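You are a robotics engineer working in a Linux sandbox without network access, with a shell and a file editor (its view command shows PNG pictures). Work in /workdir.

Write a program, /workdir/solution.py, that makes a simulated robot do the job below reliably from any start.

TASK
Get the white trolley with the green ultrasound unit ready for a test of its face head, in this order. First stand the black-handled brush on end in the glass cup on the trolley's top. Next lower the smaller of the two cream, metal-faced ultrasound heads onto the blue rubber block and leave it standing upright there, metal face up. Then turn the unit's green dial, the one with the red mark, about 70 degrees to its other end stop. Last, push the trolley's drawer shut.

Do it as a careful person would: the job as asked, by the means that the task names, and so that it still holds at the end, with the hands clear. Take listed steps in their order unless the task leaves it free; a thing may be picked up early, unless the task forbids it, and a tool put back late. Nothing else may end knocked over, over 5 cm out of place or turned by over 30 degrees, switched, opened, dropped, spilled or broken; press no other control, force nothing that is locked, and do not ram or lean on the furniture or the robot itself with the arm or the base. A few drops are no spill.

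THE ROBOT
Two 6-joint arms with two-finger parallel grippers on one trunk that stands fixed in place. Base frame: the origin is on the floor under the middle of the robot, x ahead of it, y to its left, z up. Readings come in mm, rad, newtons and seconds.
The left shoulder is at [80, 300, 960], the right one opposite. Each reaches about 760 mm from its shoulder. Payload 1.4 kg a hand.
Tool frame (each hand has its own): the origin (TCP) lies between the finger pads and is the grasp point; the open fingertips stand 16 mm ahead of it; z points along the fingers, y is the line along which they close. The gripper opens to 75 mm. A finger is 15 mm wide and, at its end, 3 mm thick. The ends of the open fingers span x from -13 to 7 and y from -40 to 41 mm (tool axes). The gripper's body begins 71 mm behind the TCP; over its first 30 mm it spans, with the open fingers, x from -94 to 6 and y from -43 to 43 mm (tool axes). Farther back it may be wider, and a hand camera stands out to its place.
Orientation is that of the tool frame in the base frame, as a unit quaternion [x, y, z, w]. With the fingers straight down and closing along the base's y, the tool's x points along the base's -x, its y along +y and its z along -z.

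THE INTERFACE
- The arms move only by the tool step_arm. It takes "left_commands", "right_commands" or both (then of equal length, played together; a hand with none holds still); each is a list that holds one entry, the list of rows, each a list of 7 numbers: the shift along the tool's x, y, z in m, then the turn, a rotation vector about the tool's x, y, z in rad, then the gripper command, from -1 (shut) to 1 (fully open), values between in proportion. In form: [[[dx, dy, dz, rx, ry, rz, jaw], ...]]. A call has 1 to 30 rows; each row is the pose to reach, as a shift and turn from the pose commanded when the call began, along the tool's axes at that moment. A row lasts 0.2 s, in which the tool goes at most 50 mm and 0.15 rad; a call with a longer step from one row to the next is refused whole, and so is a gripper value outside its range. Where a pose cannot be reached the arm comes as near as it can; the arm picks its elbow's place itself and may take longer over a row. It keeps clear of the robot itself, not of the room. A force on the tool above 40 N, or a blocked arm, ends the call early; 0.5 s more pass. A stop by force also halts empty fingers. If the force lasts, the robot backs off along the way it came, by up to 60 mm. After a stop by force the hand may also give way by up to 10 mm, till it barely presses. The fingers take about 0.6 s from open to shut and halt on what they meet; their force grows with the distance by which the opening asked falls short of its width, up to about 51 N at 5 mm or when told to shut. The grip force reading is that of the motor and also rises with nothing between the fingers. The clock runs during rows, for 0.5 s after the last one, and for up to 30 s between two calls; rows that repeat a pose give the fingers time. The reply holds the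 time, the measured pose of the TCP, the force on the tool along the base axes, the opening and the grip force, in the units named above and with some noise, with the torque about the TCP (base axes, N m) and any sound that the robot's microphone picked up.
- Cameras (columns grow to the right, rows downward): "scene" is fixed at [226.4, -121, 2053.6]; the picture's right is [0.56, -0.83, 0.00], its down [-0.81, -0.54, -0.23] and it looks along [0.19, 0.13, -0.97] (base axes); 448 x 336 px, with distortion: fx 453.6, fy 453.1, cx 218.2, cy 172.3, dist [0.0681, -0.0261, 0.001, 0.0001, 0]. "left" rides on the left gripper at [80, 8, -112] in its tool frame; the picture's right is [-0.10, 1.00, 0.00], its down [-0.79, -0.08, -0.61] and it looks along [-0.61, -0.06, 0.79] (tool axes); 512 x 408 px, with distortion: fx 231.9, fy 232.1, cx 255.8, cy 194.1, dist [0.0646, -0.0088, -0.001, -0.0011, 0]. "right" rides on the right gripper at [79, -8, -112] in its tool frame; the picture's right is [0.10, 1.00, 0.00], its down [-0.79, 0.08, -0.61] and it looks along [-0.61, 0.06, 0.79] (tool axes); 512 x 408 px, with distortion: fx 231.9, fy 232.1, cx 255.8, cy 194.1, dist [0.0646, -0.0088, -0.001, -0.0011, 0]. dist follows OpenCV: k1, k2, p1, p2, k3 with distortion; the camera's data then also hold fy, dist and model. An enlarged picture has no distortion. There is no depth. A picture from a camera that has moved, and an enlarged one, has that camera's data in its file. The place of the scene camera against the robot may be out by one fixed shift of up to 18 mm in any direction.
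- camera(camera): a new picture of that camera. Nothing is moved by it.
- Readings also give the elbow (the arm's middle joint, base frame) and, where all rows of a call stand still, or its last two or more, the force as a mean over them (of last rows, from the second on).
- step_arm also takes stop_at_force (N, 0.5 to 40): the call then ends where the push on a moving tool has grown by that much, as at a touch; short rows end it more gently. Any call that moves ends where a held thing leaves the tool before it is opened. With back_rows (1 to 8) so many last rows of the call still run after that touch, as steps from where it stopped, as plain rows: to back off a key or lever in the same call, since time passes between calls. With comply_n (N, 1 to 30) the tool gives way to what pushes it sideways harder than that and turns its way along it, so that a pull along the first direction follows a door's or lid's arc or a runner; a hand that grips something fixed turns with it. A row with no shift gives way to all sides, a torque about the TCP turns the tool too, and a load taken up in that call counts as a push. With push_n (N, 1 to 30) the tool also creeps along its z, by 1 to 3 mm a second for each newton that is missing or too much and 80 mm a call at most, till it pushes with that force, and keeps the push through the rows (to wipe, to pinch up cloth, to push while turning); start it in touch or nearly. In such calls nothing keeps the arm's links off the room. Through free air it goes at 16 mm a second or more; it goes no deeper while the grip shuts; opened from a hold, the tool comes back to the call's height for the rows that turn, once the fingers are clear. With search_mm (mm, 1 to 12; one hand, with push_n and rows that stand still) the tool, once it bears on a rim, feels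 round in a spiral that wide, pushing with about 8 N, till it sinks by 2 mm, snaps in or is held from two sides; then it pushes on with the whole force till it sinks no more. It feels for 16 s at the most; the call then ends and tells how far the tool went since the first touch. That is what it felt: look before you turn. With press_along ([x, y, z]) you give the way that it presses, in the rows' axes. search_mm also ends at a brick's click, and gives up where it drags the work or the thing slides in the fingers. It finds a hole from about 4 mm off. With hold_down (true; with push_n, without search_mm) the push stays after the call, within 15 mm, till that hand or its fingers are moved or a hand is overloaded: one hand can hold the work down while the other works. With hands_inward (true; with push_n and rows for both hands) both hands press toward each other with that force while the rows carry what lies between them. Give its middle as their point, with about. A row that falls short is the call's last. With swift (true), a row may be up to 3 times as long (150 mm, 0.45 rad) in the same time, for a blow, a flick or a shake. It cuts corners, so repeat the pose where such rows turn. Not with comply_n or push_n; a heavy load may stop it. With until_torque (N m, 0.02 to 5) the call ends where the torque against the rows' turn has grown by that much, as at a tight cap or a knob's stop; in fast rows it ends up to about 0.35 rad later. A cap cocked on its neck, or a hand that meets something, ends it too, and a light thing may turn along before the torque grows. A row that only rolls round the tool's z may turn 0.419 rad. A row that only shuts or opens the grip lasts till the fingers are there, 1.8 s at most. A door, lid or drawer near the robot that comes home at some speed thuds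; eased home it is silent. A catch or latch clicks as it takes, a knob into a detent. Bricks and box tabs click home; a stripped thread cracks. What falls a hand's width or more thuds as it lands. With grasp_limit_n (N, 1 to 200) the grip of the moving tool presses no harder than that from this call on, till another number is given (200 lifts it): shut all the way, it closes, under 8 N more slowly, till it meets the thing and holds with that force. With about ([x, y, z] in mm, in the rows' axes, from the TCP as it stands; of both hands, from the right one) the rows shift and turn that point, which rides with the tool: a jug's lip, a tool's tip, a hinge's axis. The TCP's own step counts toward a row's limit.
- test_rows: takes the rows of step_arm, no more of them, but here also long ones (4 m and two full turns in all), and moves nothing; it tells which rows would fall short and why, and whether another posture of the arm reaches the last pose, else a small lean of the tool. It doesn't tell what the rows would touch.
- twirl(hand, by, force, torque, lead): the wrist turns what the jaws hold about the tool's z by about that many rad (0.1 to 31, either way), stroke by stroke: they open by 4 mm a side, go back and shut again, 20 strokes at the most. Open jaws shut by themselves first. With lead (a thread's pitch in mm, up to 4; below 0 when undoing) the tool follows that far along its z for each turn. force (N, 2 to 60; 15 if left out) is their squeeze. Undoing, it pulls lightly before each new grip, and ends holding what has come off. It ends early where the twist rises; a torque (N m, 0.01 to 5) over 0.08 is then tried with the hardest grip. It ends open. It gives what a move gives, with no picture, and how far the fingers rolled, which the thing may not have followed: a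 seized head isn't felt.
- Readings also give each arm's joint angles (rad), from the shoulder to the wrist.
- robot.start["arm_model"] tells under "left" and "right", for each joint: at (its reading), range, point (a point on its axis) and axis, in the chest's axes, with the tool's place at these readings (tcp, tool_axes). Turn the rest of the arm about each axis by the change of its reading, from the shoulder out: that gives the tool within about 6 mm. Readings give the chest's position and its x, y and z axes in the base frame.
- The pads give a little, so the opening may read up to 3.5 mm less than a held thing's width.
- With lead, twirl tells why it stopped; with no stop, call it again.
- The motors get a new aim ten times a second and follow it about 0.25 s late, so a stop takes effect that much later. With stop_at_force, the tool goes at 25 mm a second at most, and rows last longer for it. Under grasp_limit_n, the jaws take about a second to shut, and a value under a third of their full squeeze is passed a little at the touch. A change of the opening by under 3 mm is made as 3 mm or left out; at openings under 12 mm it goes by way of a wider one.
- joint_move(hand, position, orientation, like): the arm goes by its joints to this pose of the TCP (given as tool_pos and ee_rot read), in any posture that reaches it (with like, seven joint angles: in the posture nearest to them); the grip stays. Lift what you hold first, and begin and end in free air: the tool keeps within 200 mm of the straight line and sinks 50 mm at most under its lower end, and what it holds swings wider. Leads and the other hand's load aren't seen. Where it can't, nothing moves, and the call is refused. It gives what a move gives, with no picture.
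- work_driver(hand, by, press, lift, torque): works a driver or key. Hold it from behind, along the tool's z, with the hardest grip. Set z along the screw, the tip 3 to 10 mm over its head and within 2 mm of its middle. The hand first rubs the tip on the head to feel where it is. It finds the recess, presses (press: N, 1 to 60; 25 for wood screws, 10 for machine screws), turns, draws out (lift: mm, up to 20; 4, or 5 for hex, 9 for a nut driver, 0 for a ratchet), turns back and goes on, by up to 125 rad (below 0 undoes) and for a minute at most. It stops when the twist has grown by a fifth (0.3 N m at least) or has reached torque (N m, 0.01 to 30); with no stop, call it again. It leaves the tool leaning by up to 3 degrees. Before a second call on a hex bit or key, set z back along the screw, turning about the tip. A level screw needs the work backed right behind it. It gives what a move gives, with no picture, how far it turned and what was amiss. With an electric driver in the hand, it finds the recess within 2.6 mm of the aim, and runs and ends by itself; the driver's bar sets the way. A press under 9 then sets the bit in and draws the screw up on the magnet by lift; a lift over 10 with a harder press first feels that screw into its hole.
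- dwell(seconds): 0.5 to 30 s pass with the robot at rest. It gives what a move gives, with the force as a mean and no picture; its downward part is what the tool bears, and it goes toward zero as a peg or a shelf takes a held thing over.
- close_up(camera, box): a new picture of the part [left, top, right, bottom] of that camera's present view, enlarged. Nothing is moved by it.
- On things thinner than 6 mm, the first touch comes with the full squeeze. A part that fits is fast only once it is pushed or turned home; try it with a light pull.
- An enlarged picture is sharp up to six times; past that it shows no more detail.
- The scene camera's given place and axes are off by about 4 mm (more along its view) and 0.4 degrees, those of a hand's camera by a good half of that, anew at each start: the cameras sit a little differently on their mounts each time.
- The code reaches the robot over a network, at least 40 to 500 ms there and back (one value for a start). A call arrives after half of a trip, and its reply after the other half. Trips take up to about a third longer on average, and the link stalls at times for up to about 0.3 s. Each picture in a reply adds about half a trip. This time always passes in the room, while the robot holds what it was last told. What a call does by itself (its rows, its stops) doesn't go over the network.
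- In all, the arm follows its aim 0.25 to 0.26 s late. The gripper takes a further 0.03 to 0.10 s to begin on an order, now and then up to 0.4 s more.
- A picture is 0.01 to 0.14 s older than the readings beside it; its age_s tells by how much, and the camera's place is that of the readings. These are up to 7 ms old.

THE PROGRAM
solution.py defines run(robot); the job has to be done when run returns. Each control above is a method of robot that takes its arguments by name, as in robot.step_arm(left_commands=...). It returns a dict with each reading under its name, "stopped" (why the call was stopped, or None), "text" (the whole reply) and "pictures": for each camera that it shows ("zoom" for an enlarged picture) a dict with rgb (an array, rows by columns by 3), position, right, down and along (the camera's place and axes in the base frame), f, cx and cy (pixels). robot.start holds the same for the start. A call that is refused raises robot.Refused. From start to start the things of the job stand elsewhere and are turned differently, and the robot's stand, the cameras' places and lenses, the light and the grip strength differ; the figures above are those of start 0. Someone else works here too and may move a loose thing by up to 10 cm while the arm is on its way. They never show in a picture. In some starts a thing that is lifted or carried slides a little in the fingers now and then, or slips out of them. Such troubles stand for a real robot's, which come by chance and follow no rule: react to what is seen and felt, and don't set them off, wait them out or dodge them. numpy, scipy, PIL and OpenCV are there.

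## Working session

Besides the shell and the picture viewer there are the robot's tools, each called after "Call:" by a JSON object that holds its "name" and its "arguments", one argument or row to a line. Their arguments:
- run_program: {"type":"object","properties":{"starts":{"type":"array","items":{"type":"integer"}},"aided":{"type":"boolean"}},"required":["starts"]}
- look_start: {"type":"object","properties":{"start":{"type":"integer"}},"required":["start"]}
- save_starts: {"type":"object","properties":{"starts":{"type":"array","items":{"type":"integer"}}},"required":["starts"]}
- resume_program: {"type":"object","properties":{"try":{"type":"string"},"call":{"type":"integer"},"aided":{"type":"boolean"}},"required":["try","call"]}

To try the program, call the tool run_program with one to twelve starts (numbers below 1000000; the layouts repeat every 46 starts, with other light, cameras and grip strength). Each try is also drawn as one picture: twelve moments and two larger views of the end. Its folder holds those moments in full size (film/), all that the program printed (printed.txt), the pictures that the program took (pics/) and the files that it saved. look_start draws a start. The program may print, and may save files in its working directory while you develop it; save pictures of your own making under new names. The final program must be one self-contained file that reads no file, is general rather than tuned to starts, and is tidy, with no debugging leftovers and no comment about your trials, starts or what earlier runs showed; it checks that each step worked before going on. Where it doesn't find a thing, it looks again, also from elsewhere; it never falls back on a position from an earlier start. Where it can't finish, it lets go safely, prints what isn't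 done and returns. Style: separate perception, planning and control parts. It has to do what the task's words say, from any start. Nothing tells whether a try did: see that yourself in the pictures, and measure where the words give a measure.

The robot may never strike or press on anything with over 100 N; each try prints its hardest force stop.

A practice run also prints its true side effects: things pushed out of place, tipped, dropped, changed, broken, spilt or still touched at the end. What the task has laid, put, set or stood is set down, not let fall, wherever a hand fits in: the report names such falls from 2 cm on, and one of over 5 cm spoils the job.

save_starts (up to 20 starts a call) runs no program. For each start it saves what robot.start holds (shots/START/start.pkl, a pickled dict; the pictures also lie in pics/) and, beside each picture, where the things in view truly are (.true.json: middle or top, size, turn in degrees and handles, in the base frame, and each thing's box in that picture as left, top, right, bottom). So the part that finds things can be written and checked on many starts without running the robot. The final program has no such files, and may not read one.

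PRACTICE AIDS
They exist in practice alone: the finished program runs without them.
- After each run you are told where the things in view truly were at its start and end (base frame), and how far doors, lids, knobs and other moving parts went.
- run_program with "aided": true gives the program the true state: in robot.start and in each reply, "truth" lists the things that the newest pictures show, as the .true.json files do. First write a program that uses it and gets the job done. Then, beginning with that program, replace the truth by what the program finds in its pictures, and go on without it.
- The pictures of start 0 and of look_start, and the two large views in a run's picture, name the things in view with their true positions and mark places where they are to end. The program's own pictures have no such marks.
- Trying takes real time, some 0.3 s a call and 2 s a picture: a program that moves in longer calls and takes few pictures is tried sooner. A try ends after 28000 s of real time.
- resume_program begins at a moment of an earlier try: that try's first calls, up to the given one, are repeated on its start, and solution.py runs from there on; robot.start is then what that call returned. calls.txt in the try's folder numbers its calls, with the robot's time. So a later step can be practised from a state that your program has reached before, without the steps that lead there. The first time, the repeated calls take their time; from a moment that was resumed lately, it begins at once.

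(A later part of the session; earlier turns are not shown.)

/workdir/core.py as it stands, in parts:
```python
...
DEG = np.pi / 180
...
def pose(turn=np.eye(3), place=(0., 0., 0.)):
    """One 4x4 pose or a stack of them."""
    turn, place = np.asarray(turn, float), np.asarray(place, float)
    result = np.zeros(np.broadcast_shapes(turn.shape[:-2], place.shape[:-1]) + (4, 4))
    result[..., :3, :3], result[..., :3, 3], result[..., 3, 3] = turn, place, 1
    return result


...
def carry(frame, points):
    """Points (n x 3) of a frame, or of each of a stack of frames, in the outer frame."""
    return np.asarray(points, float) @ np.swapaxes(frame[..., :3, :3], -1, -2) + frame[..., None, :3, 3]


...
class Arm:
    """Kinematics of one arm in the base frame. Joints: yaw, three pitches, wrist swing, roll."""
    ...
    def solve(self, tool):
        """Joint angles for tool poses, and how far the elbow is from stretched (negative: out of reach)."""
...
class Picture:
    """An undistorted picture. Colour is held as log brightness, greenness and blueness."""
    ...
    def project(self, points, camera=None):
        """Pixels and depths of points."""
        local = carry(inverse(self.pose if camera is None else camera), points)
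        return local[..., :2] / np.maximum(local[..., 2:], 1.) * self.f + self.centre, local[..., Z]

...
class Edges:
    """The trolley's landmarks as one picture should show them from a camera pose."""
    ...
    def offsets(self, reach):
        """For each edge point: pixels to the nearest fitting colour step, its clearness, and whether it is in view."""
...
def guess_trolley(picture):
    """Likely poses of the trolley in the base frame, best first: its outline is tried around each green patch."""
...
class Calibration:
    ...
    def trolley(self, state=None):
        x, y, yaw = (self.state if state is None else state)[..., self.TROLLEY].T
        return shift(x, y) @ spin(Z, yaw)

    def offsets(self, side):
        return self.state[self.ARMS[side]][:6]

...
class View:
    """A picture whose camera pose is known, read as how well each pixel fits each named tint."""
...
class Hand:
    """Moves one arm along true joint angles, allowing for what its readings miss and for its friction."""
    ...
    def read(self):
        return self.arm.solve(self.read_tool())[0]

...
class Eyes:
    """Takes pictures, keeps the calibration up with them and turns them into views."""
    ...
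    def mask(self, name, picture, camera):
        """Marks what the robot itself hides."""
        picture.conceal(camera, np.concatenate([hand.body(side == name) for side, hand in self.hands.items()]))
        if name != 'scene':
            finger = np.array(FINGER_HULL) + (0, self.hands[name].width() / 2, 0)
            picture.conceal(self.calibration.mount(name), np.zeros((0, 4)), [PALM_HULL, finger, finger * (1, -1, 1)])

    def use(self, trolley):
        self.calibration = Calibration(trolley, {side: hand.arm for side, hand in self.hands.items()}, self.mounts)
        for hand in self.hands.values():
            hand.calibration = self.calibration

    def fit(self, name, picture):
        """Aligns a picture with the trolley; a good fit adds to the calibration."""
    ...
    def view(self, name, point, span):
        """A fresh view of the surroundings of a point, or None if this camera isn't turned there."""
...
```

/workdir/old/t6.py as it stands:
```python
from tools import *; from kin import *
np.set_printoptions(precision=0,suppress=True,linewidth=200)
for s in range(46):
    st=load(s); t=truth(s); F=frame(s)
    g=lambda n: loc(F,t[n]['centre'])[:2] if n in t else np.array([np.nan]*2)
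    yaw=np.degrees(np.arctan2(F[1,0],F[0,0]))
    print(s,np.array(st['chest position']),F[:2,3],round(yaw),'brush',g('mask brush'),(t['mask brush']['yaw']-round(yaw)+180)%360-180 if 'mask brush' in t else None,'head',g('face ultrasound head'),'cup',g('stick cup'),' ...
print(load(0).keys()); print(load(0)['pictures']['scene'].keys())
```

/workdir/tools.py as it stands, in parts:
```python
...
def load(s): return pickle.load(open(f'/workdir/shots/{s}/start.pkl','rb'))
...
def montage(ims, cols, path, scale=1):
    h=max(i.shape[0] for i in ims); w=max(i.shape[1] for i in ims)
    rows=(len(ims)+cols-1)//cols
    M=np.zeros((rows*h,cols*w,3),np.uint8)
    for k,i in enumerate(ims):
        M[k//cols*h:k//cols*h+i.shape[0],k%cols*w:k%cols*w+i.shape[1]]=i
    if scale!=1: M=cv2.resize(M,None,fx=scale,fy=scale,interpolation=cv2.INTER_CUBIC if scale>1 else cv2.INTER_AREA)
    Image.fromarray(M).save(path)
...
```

```bash
cd /workdir && cat harness.py build.py tools.py t6.py; cat runs/008_start2/log.txt
```

```text
# ---------------- development harness (not part of the final program)
import pickle, sys, time, traceback
np.set_printoptions(precision=1, suppress=True, linewidth=200)
_LOG = open('log.txt', 'w'); _REC = []; _S = dict(n=0, truth={}, job=None, pics=0)
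_NAMES = {'mask brush': 'brush', 'stick cup': 'cup', 'face ultrasound head': 'head', 'test block': 'block'}
def _log(*a):
    print('[%d]' % _S['n'], *a, file=_LOG, flush=True)
def _short(v):
    if isinstance(v, Plan): return 'Plan(c%.1f clr%.0f p%s z%s)' % (v.cost, v.clearance, v.tools[-1][:3, 3], v.tools[-1][:3, 2] * 100)
    if isinstance(v, Match): return 'Match(v%s p%s z%s s%s f%s)' % (np.round(v.values, 2).tolist(), v.pose[:3, 3], v.pose[:3, 2] * 100, (v.shown * 100).astype(int), (v.fit * 100).astype(int))
    if isinstance(v, tuple): return '(' + ', '.join(_short(x) for x in v) + ')'
    if isinstance(v, np.ndarray) and v.shape == (4, 4): return 'T%s' % v[:3, 3]
    if isinstance(v, np.ndarray) and v.size > 8: return 'array%s' % (v.shape,)
    if isinstance(v, float): return '%.2f' % v
    return str(v)[:150]
def _truth(reply):
    for t in reply.get('truth') or []:
        if t['name'] == 'white trolley drawer' and 'F' not in _S:
            v = -unit(t['axis']); _S['F'] = pose(np.stack([[v[1], -v[0], 0], v, UP], 1), np.r_[np.array(t['centre'][:2]) + v[:2] * (t['now'] - 100), 0])
    for t in reply.get('truth') or []:
        if 'F' not in _S: break
        if t['name'] in _NAMES:
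            val = (tuple(carry(inverse(_S['F']), [t['centre']])[0].round().astype(int).tolist()), round(t.get('yaw', 0) - np.arctan2(_S['F'][1, 0], _S['F'][0, 0]) / DEG), t.get('tilt'))
        elif 'now' in t: val = t['now']
        else: continue
        if _S['truth'].get(t['name']) != val: _log('      TRUE', t['name'], val)
        _S['truth'][t['name']] = val
class _Proxy:
    def __init__(self, robot):
        self._r = robot; self.start = robot.start; self.Refused = robot.Refused; _REC.append(('start', {}, robot.start)); _truth(robot.start)
    def __getattr__(self, name):
        def call(**kw):
            try: r = getattr(self._r, name)(**kw)
            except self.Refused as e:
                _log('REFUSED', name, e); raise
            _S['n'] += 1
            if name == 'close_up':
                _S['pics'] += 1; _log('   pic', _S['pics'], kw['camera'], kw['box'])
            elif r.get('stopped') or 'sound' in r.get('text', '').lower() or 'hear' in r.get('text', '').lower(): _log('   REPLY', r.get('stopped'), [l for l in r['text'].splitlines() if not l.startswith(('left_', 'right_', 'time'))])
            _REC.append((name, kw, {k: v for k, v in r.items()})); _truth(r)
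            return r
        return call
def _trace(owner, name, after=None):
    f = owner[name] if isinstance(owner, dict) else getattr(owner, name)
    def g(*a, **k):
        t0 = time.time(); r = f(*a, **k)
        _log(name, after(r, *a, **k) if after else _short(r), '%.1fs' % (time.time() - t0) if time.time() - t0 > 2 else '')
        return r
    if isinstance(owner, dict): owner[name] = g
    else: setattr(owner, name, g)
    return g
def _at(h, goal=None):
    T = h.tool(); e = '' if goal is None else 'miss %s %s' % (difference(T, goal)[3:], difference(T, goal)[:3] / DEG)
    return '%s at %s %s w%.1f F%s' % (h.side, T[:3, 3], e, h.width(), np.array(h.readings[h.side + '_wrist_force']))
for _n in [n for n in list(globals()) if n.startswith('find_') or n in ('plan_brush', 'plan_head', 'plan_dial', 'plan_drawer', 'plan_view')]:
    _g = _trace(globals(), _n)
    for _k, _v in list(globals().get('LOOKS', {}).items()):
        if _v[0].__name__ == _n: LOOKS[_k] = (_g,) + tuple(_v[1:])
_trace(Hand, 'line', lambda r, h, goal, *a, **k: _at(h, np.reshape(goal, (-1, 4, 4))[-1]))
_trace(Hand, 'settle', lambda r, h, q, *a: _at(h, inverse(h.calibration.trolley()) @ h.arm.tool(q)) + ' trim %s' % (h.trim / DEG))
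_trace(Hand, 'grip', lambda r, h, *a, **k: '%s ' % (a,) + _at(h))
_trace(Job, 'travel', lambda r, j, h, q, *a, **k: _at(h, inverse(h.calibration.trolley()) @ h.arm.tool(q)) + ' dq %s' % ((h.joints() - q) / DEG * h.way))
_align = align
def align(picture, guess, doubt, rng):
    r = _align(picture, guess, doubt, rng); e = difference(r[0], guess); _log('   align n%d f%.2f' % r[2:], e[:3] / DEG, e[3:]); return r
_run = run
def run(robot):
    import builtins
    _print = builtins.print
    def both(*a, **k):
        if 'file' not in k: _log('PRINT', *a)
        _print(*a, **k)
    globals()['print'] = both
    t0 = time.time()
    try: _run(_Proxy(robot))
    except Exception: both(traceback.format_exc()[-900:])
    both('calls', _S['n'], 'pics', _S['pics'], '%.0fs' % (time.time() - t0))
    pickle.dump(_REC, open('rec.pkl', 'wb'))
import glob,sys
def text(): return ''.join(open(f).read() for f in sorted(glob.glob('/workdir/src/*.py'))).rstrip()+'\n'
if __name__=='__main__':
    t=text(); open('/workdir/core.py','w').write(t)
    if len(sys.argv)>1: open('/workdir/solution.py','w').write(t+''.join('\n\n'+open(f).read() for f in sys.argv[1:] if f!='clean'))
    print(len(t.splitlines()),'lines; longest',max(map(len,t.splitlines())))
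import pickle, json, numpy as np, cv2
from PIL import Image
def load(s): return pickle.load(open(f'/workdir/shots/{s}/start.pkl','rb'))
def truth(s):
    d={}
    for c in ('scene','left','right'):
        for t in json.load(open(f'/workdir/shots/{s}/pics/000_{c}.true.json'))['things']:
            d.setdefault(t['name'],t)
    return d
def montage(ims, cols, path, scale=1):
    h=max(i.shape[0] for i in ims); w=max(i.shape[1] for i in ims)
    rows=(len(ims)+cols-1)//cols
    M=np.zeros((rows*h,cols*w,3),np.uint8)
    for k,i in enumerate(ims):
        M[k//cols*h:k//cols*h+i.shape[0],k%cols*w:k%cols*w+i.shape[1]]=i
    if scale!=1: M=cv2.resize(M,None,fx=scale,fy=scale,interpolation=cv2.INTER_CUBIC if scale>1 else cv2.INTER_AREA)
    Image.fromarray(M).save(path)
def frame(s):
    t=truth(s%46)['white trolley drawer']
    ax=np.array(t['axis'],float); v=-ax/np.linalg.norm(ax); u=np.array([v[1],-v[0],0])
    o=np.array(t['centre'],float); o[2]=0
    if abs(v[0])>0.1:
        # exact: layouts lie on a 50 mm grid in the trolley's axes
        base=np.array([505.0,-60.6,0]); d=o-base
        o=base+u*round(d@u/50)*50+v*round(d@v/50)*50
    T=np.eye(4); T[:3,0]=u; T[:3,1]=v; T[:3,3]=o
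    return T
def loc(T,p): return (np.array(p,float)-T[:3,3])@T[:3,:3]
def stitch(pics, k=3.5):
    p0=pics[0]; f=p0['f']; W,H=int(448*k),int(336*k)
    out=np.zeros((H,W,3),np.float32); wt=np.zeros((H,W),np.float32)
    F=np.median([p['f'] for p in pics])*k/3.75; cx,cy=W/2,H/2
    for p in pics:
        s=F/p['f']; A=np.array([[s,0,cx-s*p['cx']],[0,s,cy-s*p['cy']]])
        out+=cv2.warpAffine(p['rgb'].astype(np.float32),A,(W,H),flags=cv2.INTER_LINEAR)
        wt+=cv2.warpAffine(np.ones(p['rgb'].shape[:2],np.float32),A,(W,H),flags=cv2.INTER_LINEAR)
    q=dict(p0); q.update(rgb=(out/np.maximum(wt,1e-3)[...,None]).clip(0,255).astype(np.uint8),f=F,cx=cx,cy=cy)
    return q
def undist(p):
    K=np.array([[p['f'],0,p['cx']],[0,p.get('fy',p['f']),p['cy']],[0,0,1]]); K2=K.copy(); K2[0,0]=K2[1,1]=p['f']*1.03
    q=dict(p); q['rgb']=cv2.undistort(p['rgb'],K,np.array(p.get('dist',[0]*5)),None,K2); q['f']=K2[0,0]; return q
from tools import *; from core import *
import time,sys
np.set_printoptions(precision=0,suppress=True,linewidth=220)
rng=np.random.default_rng(0); arms={s:Arm(s) for s in('left','right')}
def things_of(s):
    t=truth(s); F=frame(s); c=lambda n: loc(F,t[n]['centre']); fy=np.arctan2(F[1,0],F[0,0])
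    return dict(head=standing(*c('face ultrasound head')[:2]),cup=standing(*c('stick cup')[:2]),block=standing(*c('test block')[:2]),
      brush=shift(*c('mask brush'))@spin(Z,np.radians(t['mask brush']['yaw'])-fy)@spin(Y,np.pi/2)@shift(z=-87.5))
def ang(T): z=T[:3,2]; return 'az%4d dn%3d'%(np.degrees(np.arctan2(z[1],z[0])),np.degrees(np.arcsin(-z[2])))
if __name__=='__main__':
  for s in (map(int,sys.argv[1:]) if len(sys.argv)>1 else range(46)):
    F=frame(s); th=things_of(s); cal=Calibration(F,arms,{}); no=np.zeros((0,4))
    P=lambda w,th,d=100:[Planner(a,cal,obstacles(th,d),no,w) for a in arms.values()]
    t0=time.time(); line='%2d b%s '%(s,th['brush'][:2,3]+th['brush'][:2,2]*108)+'%+d '%np.sign(th['brush'][0,2])
    r=plan_brush(P(BRUSH_OPENING,th),th['brush'],th['cup'])
    if r:
        side,bd,pick,place=r; T=pick.tools[-1]; b=th['brush'][:3,2]
        line+='%s bd%d tilt%3d lean%3d cam%+d c%.1f/%2d; %s c%.1f/%2d'%(side[0],bd,np.degrees(np.arcsin(-T[:3,2]@b)).round(),np.degrees(np.arcsin(abs(T[2,1]))).round(),np.sign(T[:3,0]@b),pick.cost,pick.clearance,ang(place.tools[-1]),place.cost,place.clearance)
    else: line+='NONE'
    line+=' %.1fs'%(time.time()-t0); t0=time.time()
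    th['brush']=th['cup']@shift(0,-22,7)@spin(X,-0.5)
    r=plan_head(P(HEAD_OPENING,th),th['head'],th['block'])
    line+=' | head %s '%th['head'][:2,3]+('%s %s c%.1f/%2d; %s c%.1f/%2d'%(r[0][0],ang(r[1].tools[-1]),r[1].cost,r[1].clearance,ang(r[2].tools[-1]),r[2].cost,r[2].clearance) if r else 'NONE')+' %.1fs'%(time.time()-t0)
    if s in (0,2,15,18,19,41):
        th['head']=th['block']@shift(z=36)
        for p in P(DIAL_OPENING,th):
            r=plan_dial(p,88*DEG); line+='\n      dial '+p.arm.side+(' %s c%.1f/%d stroke %d'%(ang(r.tools[1]),r.cost,r.clearance,np.degrees(length(difference(r.tools[7],r.tools[1])[:3]))) if r else ' NONE')
        for p in P(0,th,0):
            r=plan_drawer(p,100); line+='\n      drawer '+p.arm.side+(' %s %s c%.1f/%d'%(r.tools[-1][:3,3],ang(r.tools[1]),r.cost,r.clearance) if r else ' NONE')
    print(line,flush=True)
[0]       TRUE mask brush ((76, 10, 770), -6, 0)
[0]       TRUE stick cup ((-223, 192, 810), -91, 0)
[0]       TRUE face ultrasound head ((-190, 11, 834), -90, 0)
[0]       TRUE test block ((-230, 95, 783), -90, 0)
[0]       TRUE ultrasound unit head dial 0.0
[0]       TRUE white trolley drawer 100.0
[0]       TRUE ultrasound unit start button -0.0
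[0]       TRUE ultrasound unit power button -0.0
[3]    pic 1 scene [0, 0, 448, 336]
[3]    align n138 f0.78 [ 0.   0.  -0.5] [-1.  10.9 -3.9]
[3]    align n137 f0.77 [ 0.   0.  -0.6] [ 1.8 14.7 -3.3]
[3]    align n139 f0.78 [-0.1  0.   4.4] [ 16.  -31.7  -5.2]
[4]    pic 2 scene [0, 0, 448, 336]
[4]    align n139 f0.78 [-0.   0.   0.2] [ 2.3 -2.  -5.1]
[4] plan_view Plan(c2.0 clr81 p[-200.8  -44.1 1035. ] z[ 52.8  29.1 -79.7]) 
[6] travel left at [-201.1  -43.9 1034.9] miss [-0.3  0.2 -0. ] [ 0.2  0.1 -0.1] w75.1 F[-0.3  1.1  0.9] dq [ 0.  -0.   0.  -0.1  0.1 -0.1] 7.6s
[7]    pic 3 left [0, 0, 512, 408]
[7]    align n89 f0.48 [2.7 1.7 0.1] [ 7.4 18.1  1.1]
[7] find_head Match(v[-191.56, 10.37] p[-191.6   10.4  765. ] z[  0.   0. 100.] s[99 99 99] f[87 56 95]) 
[7] plan_view Plan(c2.3 clr84 p[-421.5   19.7 1089.6] z[ 63.5  34.7 -69.1]) 
[8] travel left at [-422.6   20.2 1089.6] miss [-1.1  0.4  0.1] [ 0.  -0.2  0. ] w75.1 F[ 1.5 -0.6  2.6] dq [ 0.3  0.3  0.2  0.1  0.3 -0.2] 3.7s
[9]    pic 4 left [0, 0, 512, 408]
[9]    align n64 f0.45 [ 0.6  0.4 -0. ] [ 3.5  3.5 -0.6]
[9] find_head Match(v[-192.17, 10.01] p[-192.2   10.   765. ] z[  0.   0. 100.] s[99 99 99] f[94 58 91]) 
[9] plan_view Plan(c3.0 clr47 p[-181.8   58.8 1085.4] z[ 59.8 -11.6 -79.3]) 
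[11] travel left at [-182.    58.9 1086.9] miss [-0.2  0.1  1.6] [ 0.  -0.5 -0.1] w75.1 F[-6.9  1.5 -5. ] dq [ 0.1 -0.3 -0.3  0.4  0.2 -0.1] 9.2s
[12]    pic 5 left [0, 0, 512, 408]
[12]    align n106 f0.46 [-0.2 -0.6 -0.4] [ 1.7 -7.3  4.4]
[12] find_head Match(v[-273.24, 299.89] p[-273.2  299.9  765. ] z[  0.   0. 100.] s[0 0 0] f[0 0 0]) 
[12] plan_view Plan(c3.2 clr79 p[-36.4 -78.1 981.1] z[  4.8  39.5 -91.8]) 
[14] travel right at [-37.  -78.5 981.1] miss [-0.6 -0.4 -0.1] [-0.   0.3  0.1] w75.1 F[-3.1 -3.  -1.8] dq [-0.1  0.   0.  -0.2  0.3  0.1] 4.9s
[15]    pic 6 right [0, 0, 512, 408]
[15]    align n277 f1.00 [ 0.5 -2.6  2.1] [0.2 8.2 3.9]
[15] find_head Match(v[-191.09, 10.97] p[-191.1   11.   765. ] z[  0.   0. 100.] s[99 99 99] f[93 62 94]) 
[15] plan_view Plan(c9.4 clr107 p[-234.2 -176.6 1077.7] z[  2.   58.7 -81. ]) 
[16] travel right at [-234.5 -177.1 1077.2] miss [-0.3 -0.6 -0.5] [0.2 0.1 0.3] w75.1 F[1.9 1.4 2. ] dq [-0.   0.4  0.5 -0.3 -0.2 -0.2] 4.2s
[17]    pic 7 right [0, 0, 512, 408]
[17]    align n202 f0.94 [-0.3 -0.3  0. ] [ 0.5  0.8 -0.8]
[17] find_head Match(v[-190.69, 11.19] p[-190.7   11.2  765. ] z[  0.   0. 100.] s[99 99 99] f[94 65 93]) 
[17] plan_view Plan(c3.0 clr55 p[ -25.9 -166.2  937.2] z[ 32.8  72.7 -60.3]) 
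[18] travel right at [ -26.5 -167.2  936.7] miss [-0.7 -1.  -0.5] [-0.2  0.2 -0.1] w75.1 F[1.8 0.8 1.4] dq [ 0.   0.1 -0.  -0.4 -0.  -0. ] 5.2s
[19]    pic 8 right [0, 0, 512, 408]
[19]    align n244 f0.95 [ 0.1 -0.3  0.1] [-0.8  0.1 -0.5]
[19] find_head Match(v[-190.76, 11.15] p[-190.8   11.1  765. ] z[  0.   0. 100.] s[99 99 99] f[94 67 94]) 
[19] find_head Match(v[-190.69, 11.35] p[-190.7   11.4  765. ] z[  0.   0. 100.] s[99 99 99] f[94 67 94]) 
[19] find_block Match(v[-233.0, 95.03, 0.02] p[-233.   95.  765.] z[  0.   0. 100.] s[99] f[96]) 
[19] find_cup Match(v[-224.5, 193.82] p[-224.5  193.8  765. ] z[  0.   0. 100.] s[99 99] f[88 85]) 
[19] find_lying_brush Match(v[115.26, 6.56, 6.18] p[-12.   19.9 770. ] z[ 99.5 -10.4   0. ] s[99 99 99] f[95 68 93]) 
[19] find_drawer Match(v[283.76] p[   0.  -322.3  708. ] z[   0. -100.    0.] s[16] f[0]) 
[20]    pic 9 left [133, 0, 368, 187]
[21]    pic 10 right [73, 0, 395, 257]
[22]    pic 11 scene [199, 59, 390, 203]
[22] find_lying_brush Match(v[116.92, 6.71, -0.1] p[-10.4  19.5 770. ] z[ 99.5 -10.    0. ] s[99 99 99] f[95 82 98]) 
[22] plan_brush (right, (False, 0.17, 0.00), Plan(c2.0 clr24 p[ 98.3   3.5 783.8] z[-13.9  35.2 -92.5]), Plan(c0.2 clr16 p[-237.3  139.6  908.5] z[ 17.1  90.6 -38.7])) 
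[22] plan_view Plan(c10.9 clr67 p[-436.6   83.3 1101.6] z[ 52.1  32.3 -79. ]) 
[23] travel left at [-437.3   82.4 1101.9] miss [-0.8 -0.9  0.2] [ 0.4 -0.2  0.2] w75.1 F[0.5 0.7 2.3] dq [ 0.7  0.4  0.2 -0.   0.7 -0.5] 6.2s
[24] grip (28.0,) right at [ -26.5 -167.3  936.3]  w27.8 F[1.3 0.7 0.4] 2.5s
[25] travel right at [103.3  -9.4 855. ] miss [ 0.  -0.4  2.5] [-0.1 -0.2 -0. ] w27.8 F[-8.8  1.1 -0.5] dq [-0.  -0.3  0.   0.2 -0.2  0. ] 5.7s
[26]    pic 12 right [0, 0, 512, 408]
[26]    align n67 f0.81 [ 0.  0. -0.] [-1.2 -1.1  1.7]
[26] find_lying_brush Match(v[116.04, 6.15, -0.09] p[-11.4  18.  770. ] z[99.6 -9.3  0. ] s[86 82 65] f[97 95 99]) 
[31] settle right at [ 98.3  -1.7 799.1] miss [-0.4 -1.4 -1.9] [-0.1  0.4 -0.1] w27.8 F[-4.7 -0.3 -2.7] trim [-0.  -0.  -0.2  0.   0.  -0. ] 7.2s
[31] line right at [ 98.3  -1.7 799.1] miss [-0.4 -1.4 -1.9] [-0.1  0.4 -0.1] w27.8 F[-4.7 -0.3 -2.7] 10.6s
[32]    pic 13 right [0, 0, 512, 408]
[32]    align n34 f0.64 [-0.1 -0.   0. ] [-1.4  0.6 -0.3]
[32] find_lying_brush Match(v[117.37, 5.84, -0.1] p[-10.   18.7 770. ] z[ 99.5 -10.1   0. ] s[86 99 99] f[95 97 57]) 
[33] line right at [ 97.9   1.8 785.8] miss [-0.8 -0.9  5.9] [-0.1  0.4 -0.1] w27.8 F[ 3.3 -1.6  3.9] 3.7s
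[34]       TRUE mask brush ((76, 8, 772), -6, 22)
[34] grip (0, 30) right at [ 99.    2.8 783.2]  w8.5 F[ 3.7 -0.3  2.6] 4.4s
[35]       TRUE mask brush ((82, -4, 837), -6, 21)
[35] line right at [104.3 -10.5 849. ] miss [ 0.6 -0.5 -3.5] [-0.5  0.  -0.1] w8.5 F[-0.2  0.7 -1.7] 6.0s
[35] PRINT Stopped: the cup is out of reach. Not done: stand the brush in the cup; set the face head on the block; turn the dial; shut the drawer
[35] PRINT calls 35 pics 13 118s
```

View /workdir/runs/008_start2/film.png

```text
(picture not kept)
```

```bash
cd /workdir && ls runs runs/008_start2 runs/008_start2/film runs/008_start2/pics | head -120; python - <<'E'
import pickle
r=pickle.load(open('runs/008_start2/rec.pkl','rb'))
print(r[34][0],r[34][2]['text'])
print(r[34][2].keys())
import json
print(json.dumps(r[34][2]['truth'])[:3500])
E
```

```text
runs:
002_start1
005_start0
005_start15
005_start24
006_start14
006_start15
006_start18
006_start2
006_start24
006_start44
007_start0
007_start19
007_start2
008_start2

runs/008_start2:
calls.txt
film
film.png
log.txt
pics
printed.txt
rec.pkl
solution.py

runs/008_start2/film:
00_0s.png
01_8s.png
02_15s.png
03_27s.png
04_33s.png
05_42s.png
06_49s.png
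07_54s.png
08_60s.png
09_66s.png
10_71s.png
11_76s.png

runs/008_start2/pics:
000_left.json
000_left.png
000_right.json
000_right.png
000_scene.json
000_scene.png
003_zoom.json
003_zoom.png
004_zoom.json
004_zoom.png
009_zoom.json
009_zoom.png
011_zoom.json
011_zoom.png
015_zoom.json
015_zoom.png
019_zoom.json
019_zoom.png
021_zoom.json
021_zoom.png
024_zoom.json
024_zoom.png
025_zoom.json
025_zoom.png
027_zoom.json
027_zoom.png
028_zoom.json
028_zoom.png
034_zoom.json
034_zoom.png
041_zoom.json
041_zoom.png
step_arm time: 73.5
left_tool_pos: [256.2, 226.2, 1111.5]
left_ee_rot: [0.198, 0.916, -0.022, 0.347]
left_wrist_force: [0.9, 0.0, 1.8]
left_mean force: [1.16, -0.06, 2.06]
left_torque: [-0.03, -0.07, 0.0]
left_grip_width: 75.1
left_finger_force: 0.0
left_joint angles: [0.454, -0.569, 0.0, 1.791, 1.216, 1.686, -0.014]
left_elbow: [-50.2, 353.9, 1181.9]
right_tool_pos: [577.9, -199.8, 786.5]
right_ee_rot: [0.424, 0.882, 0.206, -0.013]
right_wrist_force: [3.7, -0.3, 2.6]
right_mean force: [1.82, -0.67, 2.51]
right_torque: [-0.09, 0.08, 0.02]
right_grip_width: 8.5
right_finger_force: 33.4
right_joint angles: [0.01, 1.171, 0.0, 0.878, 0.922, 1.187, 0.939]
right_elbow: [323.1, -296.9, 1063.0]
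right joints allow a turn about the tool's z of: [1.047, -3.142]
chest position: [-0.0, -0.0, 959.9]
chest axes: [[1.0, 0.0, 0.0001], [0.0, 1.0, 0.0], [-0.0001, 0.0, 1.0]]
dict_keys(['stopped', 'text', 'time', 'left_tool_pos', 'left_ee_rot', 'left_wrist_force', 'left_mean force', 'left_torque', 'left_grip_width', 'left_finger_force', 'left_joint angles', 'left_elbow', 'right_tool_pos', 'right_ee_rot', 'right_wrist_force', 'right_mean force', 'right_torque', 'right_grip_width', 'right_finger_force', 'right_joint angles', 'right_elbow', "right joints allow a turn about the tool's z of", 'chest position', 'chest axes', 'truth', 'pictures'])
[{"name": "mask brush", "centre": [565.0, -179.0, 772.0], "size": [175.0, 17.0, 11.0], "yaw": -51.0, "tilt": 22, "foot_top_z": [764.0, 780.0]}, {"name": "stick cup", "centre": [483.0, 163.0, 810.0], "size": [64.0, 62.0, 90.0], "yaw": -136.0, "tilt": 0, "foot_top_z": [765.0, 855.0]}, {"name": "face ultrasound head", "centre": [378.0, 11.0, 834.0], "size": [50.0, 49.0, 138.0], "yaw": -135.0, "tilt": 0, "foot_top_z": [765.0, 903.0]}, {"name": "test block", "centre": [410.0, 99.0, 783.0], "size": [100.0, 100.0, 36.0], "yaw": -135.0, "tilt": 0, "foot_top_z": [765.0, 801.0]}, {"name": "ultrasound unit head dial", "centre": [660.0, -217.0, 853.0], "handles": [[659.0, -218.0, 853.0]], "moves": "turns", "axis": [0.71, 0.71, 0.0], "pivot": [667.0, -210.0, 853.0], "now": 0.0, "shut_open": [0.0, 70.0]}, {"name": "white trolley drawer", "centre": [505.0, -131.0, 671.0], "handles": [[408.0, -228.0, 708.0]], "moves": "slides", "axis": [-0.71, -0.71, 0.0], "now": 100.0, "shut_open": [0.0, 270.0]}, {"name": "ultrasound unit start button", "centre": [578.0, -122.0, 857.0], "handles": [[576.0, -124.0, 857.0]], "moves": "slides", "axis": [0.71, 0.71, 0.0],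 "now": -0.0, "shut_open": [0.0, 2.0]}, {"name": "gel pad sachet", "centre": [556.0, -191.0, 651.0], "size": [75.0, 110.0, 7.0], "yaw": -42.0, "tilt": 0, "foot_top_z": [647.0, 654.0]}, {"name": "gel pad sachet", "centre": [624.0, -259.0, 651.0], "size": [75.0, 110.0, 7.0], "yaw": -42.0, "tilt": 0, "foot_top_z": [647.0, 654.0]}, {"name": "gel pad sachet", "centre": [489.0, -124.0, 651.0], "size": [75.0, 110.0, 7.0], "yaw": -46.0, "tilt": 0, "foot_top_z": [647.0, 654.0]}, {"name": "gel pad sachet", "centre": [719.0, -165.0, 651.0], "size": [75.0, 110.0, 7.0], "yaw": -48.0, "tilt": 0, "foot_top_z": [647.0, 654.0]}, {"name": "ultrasound unit power button", "centre": [479.0, -23.0, 857.0], "handles": [[477.0, -25.0, 857.0]], "moves": "slides", "axis": [0.71, 0.71, 0.0], "now": -0.0, "shut_open": [0.0, 2.0]}, {"name": "gel pad sachet", "centre": [586.0, -29.0, 651.0], "size": [75.0, 110.0, 7.0], "yaw": -46.0, "tilt": 0, "foot_top_z": [647.0, 654.0]}, {"name": "ultrasound unit", "centre": [672.0, -28.0, 979.0], "size": [410.0, 260.0, 428.0], "yaw": -45.0, "tilt": 0, "foot_top_z": [765.0, 1192.0]}, {"name": "eye shield", "centre": [379.0, -18.0, 654.0], "size": [107.0, 36.0, 14.0], "yaw": -41.0, "tilt": 0, "foot_top_z": [647.0, 661.0]}, {"name": "eye shield", "centre": [426.0, 32.0, 654.0], "size": [107.0, 36.0, 14.0], "yaw": -49.0, "tilt": 0, "foot_top_z": [647.0, 661.0]}]
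```

```bash
cd /workdir && python - <<'E'
import pickle
from core import *
np.set_printoptions(precision=2,suppress=True,linewidth=200)
r=pickle.load(open('runs/008_start2/rec.pkl','rb'))
arm=Arm('right'); aim=None
def rd(rep): return pose(Rotation.from_quat(rep['right_ee_rot']).as_matrix(),rep['right_tool_pos'])
for k,(n,kw,rep) in enumerate(r):
    if n=='joint_move' and kw['hand']=='right':
        aim=pose(Rotation.from_quat(kw['orientation']).as_matrix(),kw['position'])
    elif n=='step_arm' and 'right_commands' in kw and aim is not None:
        row=np.array(kw['right_commands'][0][-1]); aim=aim@pose(Rotation.from_rotvec(row[3:6]).as_matrix(),row[:3]*1000)
    else: continue
    q=arm.solve(rd(rep))[0]; qa=arm.solve(aim)[0]
    print(k,n[:5],len(kw.get('right_commands',[[]])[0]),'t%.1f'%rep['time'],'aim',qa/DEG,'read-aim',(q-qa)/DEG,'F',rep['right_wrist_force'])
E
```

```text
13 joint 0 t29.9 aim [ 0.33  6.63 89.74 83.52  0.34 -0.13] read-aim [-0.04  0.7   0.39 -0.28 -0.   -0.15] F [0.1, 0.3, -1.2]
14 step_ 10 t32.5 aim [ 20.4   15.18  86.59  54.28  -7.71 -12.55] read-aim [-0.27 -0.47  0.44  0.51  0.06  0.23] F [-3.1, -3.0, -1.8]
16 step_ 10 t36.8 aim [ 52.61 -23.16 105.63  62.68   4.73  28.96] read-aim [-0.23  0.13 -0.03 -0.69 -0.6  -0.54] F [1.9, 1.4, 2.0]
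18 step_ 11 t41.5 aim [  6.1  -23.2  147.35   3.4  -12.77   2.51] read-aim [ 0.2   0.12 -0.48  0.75  0.42  0.34] F [1.8, 0.8, 1.4]
24 step_ 3 t56.1 aim [  6.1  -23.2  147.35   3.4  -12.77   2.51] read-aim [-0.08  0.19 -0.24  0.28  0.03  0.02] F [1.3, 0.7, 0.4]
25 step_ 17 t60.2 aim [ -0.87  61.62  45.1   64.32 -22.18  52.88] read-aim [ 0.23 -0.83  0.47 -0.12  0.62 -0.26] F [-8.8, 1.1, -0.5]
27 step_ 7 t63.0 aim [  0.79  65.76  50.25  55.23 -22.06  53.5 ] read-aim [-0.2  -1.17  0.28 -0.01  0.46 -0.13] F [0.7, 0.1, 1.3]
28 step_ 3 t64.3 aim [  0.79  66.37  48.97  56.03 -22.13  52.74] read-aim [-0.21 -0.91  0.8  -0.25  0.2   0.42] F [-5.4, 0.4, 0.4]
29 step_ 3 t65.5 aim [  0.79  65.25  48.89  55.27 -21.25  52.68] read-aim [-0.2   0.27  0.1   0.37 -0.52  0.01] F [-6.5, -0.2, -0.6]
30 step_ 3 t66.8 aim [  0.79  64.97  50.15  55.2  -21.13  53.51] read-aim [-0.15  0.56 -0.21  0.12 -0.16 -0.24] F [4.6, -1.0, 0.0]
31 step_ 3 t68.1 aim [  0.74  64.68  49.04  55.97 -22.04  52.78] read-aim [-0.27  0.67  0.83 -0.36  0.19  0.29] F [-4.7, -0.3, -2.7]
33 step_ 9 t71.2 aim [  0.84  67.8   50.93  52.15 -21.24  54.11] read-aim [-0.21 -0.89 -0.82  1.58 -0.58 -0.25] F [3.3, -1.6, 3.9]
34 step_ 3 t73.5 aim [  0.84  67.8   50.93  52.15 -21.24  54.11] read-aim [-0.23 -0.67 -0.61  0.75 -0.64 -0.28] F [3.7, -0.3, 2.6]
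35 step_ 10 t76.2 aim [ -1.16  60.65  45.    64.28 -22.24  51.97] read-aim [ 0.25  1.15  0.11 -0.12  0.7   0.38] F [-0.2, 0.7, -1.7]
```

```bash
cd /workdir && cat > replay.py <<'E'
"""Replays a recorded run through core.py's perception: yields (call index, camera name, Picture, camera pose)."""
import pickle, sys
from core import *
from tools import montage
class Fake:
    def __init__(s,start): s.start=start
def replay(path, upto=10**9):
    rec=pickle.load(open(path+'/rec.pkl','rb')); readings=dict(rec[0][2]); robot=Fake(rec[0][2])
    hands={s:Hand(robot,s,readings) for s in('left','right')}; eyes=Eyes(robot,hands,np.random.default_rng(0)); eyes.hands=hands
    last={}; 
    for k,(n,kw,rep) in enumerate(rec[1:upto+1],1):
        if n!='close_up':
            before={s:h.read() for s,h in hands.items()}; readings.update(rep)
            for s,h in hands.items():
                if s+'_commands' in kw or kw.get('hand')==s: h.way=np.clip(h.way+(h.read()-before[s])/(0.1*DEG),-1,1); h.moves+=1
            continue
        name=kw['camera']; p=Picture(rep['pictures']['zoom']); p.rgb=rep['pictures']['zoom']['rgb']
        if eyes.calibration is None:
            f=[]
            for t in guess_trolley(p):
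                eyes.use(t); p.cover[:]=1e4; f.append((eyes.fit('scene',p)[1],eyes.calibration.trolley()))
            eyes.use(max(f,key=lambda e:e[0])[1]); continue
        mv=0 if name=='scene' else hands[name].moves
        if last.get(name,[None])[0]!=mv: cam=eyes.fit(name,p)[0]; last[name]=(mv,cam); v=View(p,cam,eyes.white.get(name)); eyes.white[name]=v.white
        else: cam=last[name][1]; eyes.mask(name,p,cam); v=View(p,cam,eyes.white[name])
        yield k,name,v,eyes
def edges_on(v):
    p=v.picture; im=p.rgb.copy(); e=Edges(p,p.pose); off,clear,shown=e.offsets(3)
    for px,o,c,s in zip(e.pixels,off,clear,shown):
        if s: cv2.circle(im,px.round().astype(int).tolist(),1,(0,255,0) if c>.1 and abs(o)<1.2 else (255,0,0),-1)
    return im
def shape_on(im,v,shape,T,col=(255,0,255)):
    for name,pts,nor,a in shape:
        px,d=v.picture.project(carry(T,pts[::3]))
        for q in px[(d>20)&(np.abs(px).max(1)<3000)].round().astype(int):
            if 0<=q[0]<im.shape[1] and 0<=q[1]<im.shape[0]: im[q[1],q[0]]=col
    return im
if __name__=='__main__':
    want=list(map(int,sys.argv[2:])); ims=[]
    for k,name,v,eyes in replay(sys.argv[1],max(want)):
        if k in want: ims.append(edges_on(v))
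    montage(ims,min(len(ims),3),'/workdir/view.png')
E
cat > show.py <<'E'
import pickle,sys
from tools import *
rec=pickle.load(open(sys.argv[1]+'/rec.pkl','rb')); ims=[]
for k in map(int,sys.argv[2:]):
    im=rec[k][2]['pictures']['zoom']['rgb'].copy(); cv2.putText(im,'%d %s'%(k,rec[k][1]['camera']),(5,20),0,.6,(255,255,0),2); ims.append(im)
montage(ims,min(len(ims),3),'/workdir/view.png')
E
python replay.py runs/008_start2 7 9 12
```

```text
(no output)
```

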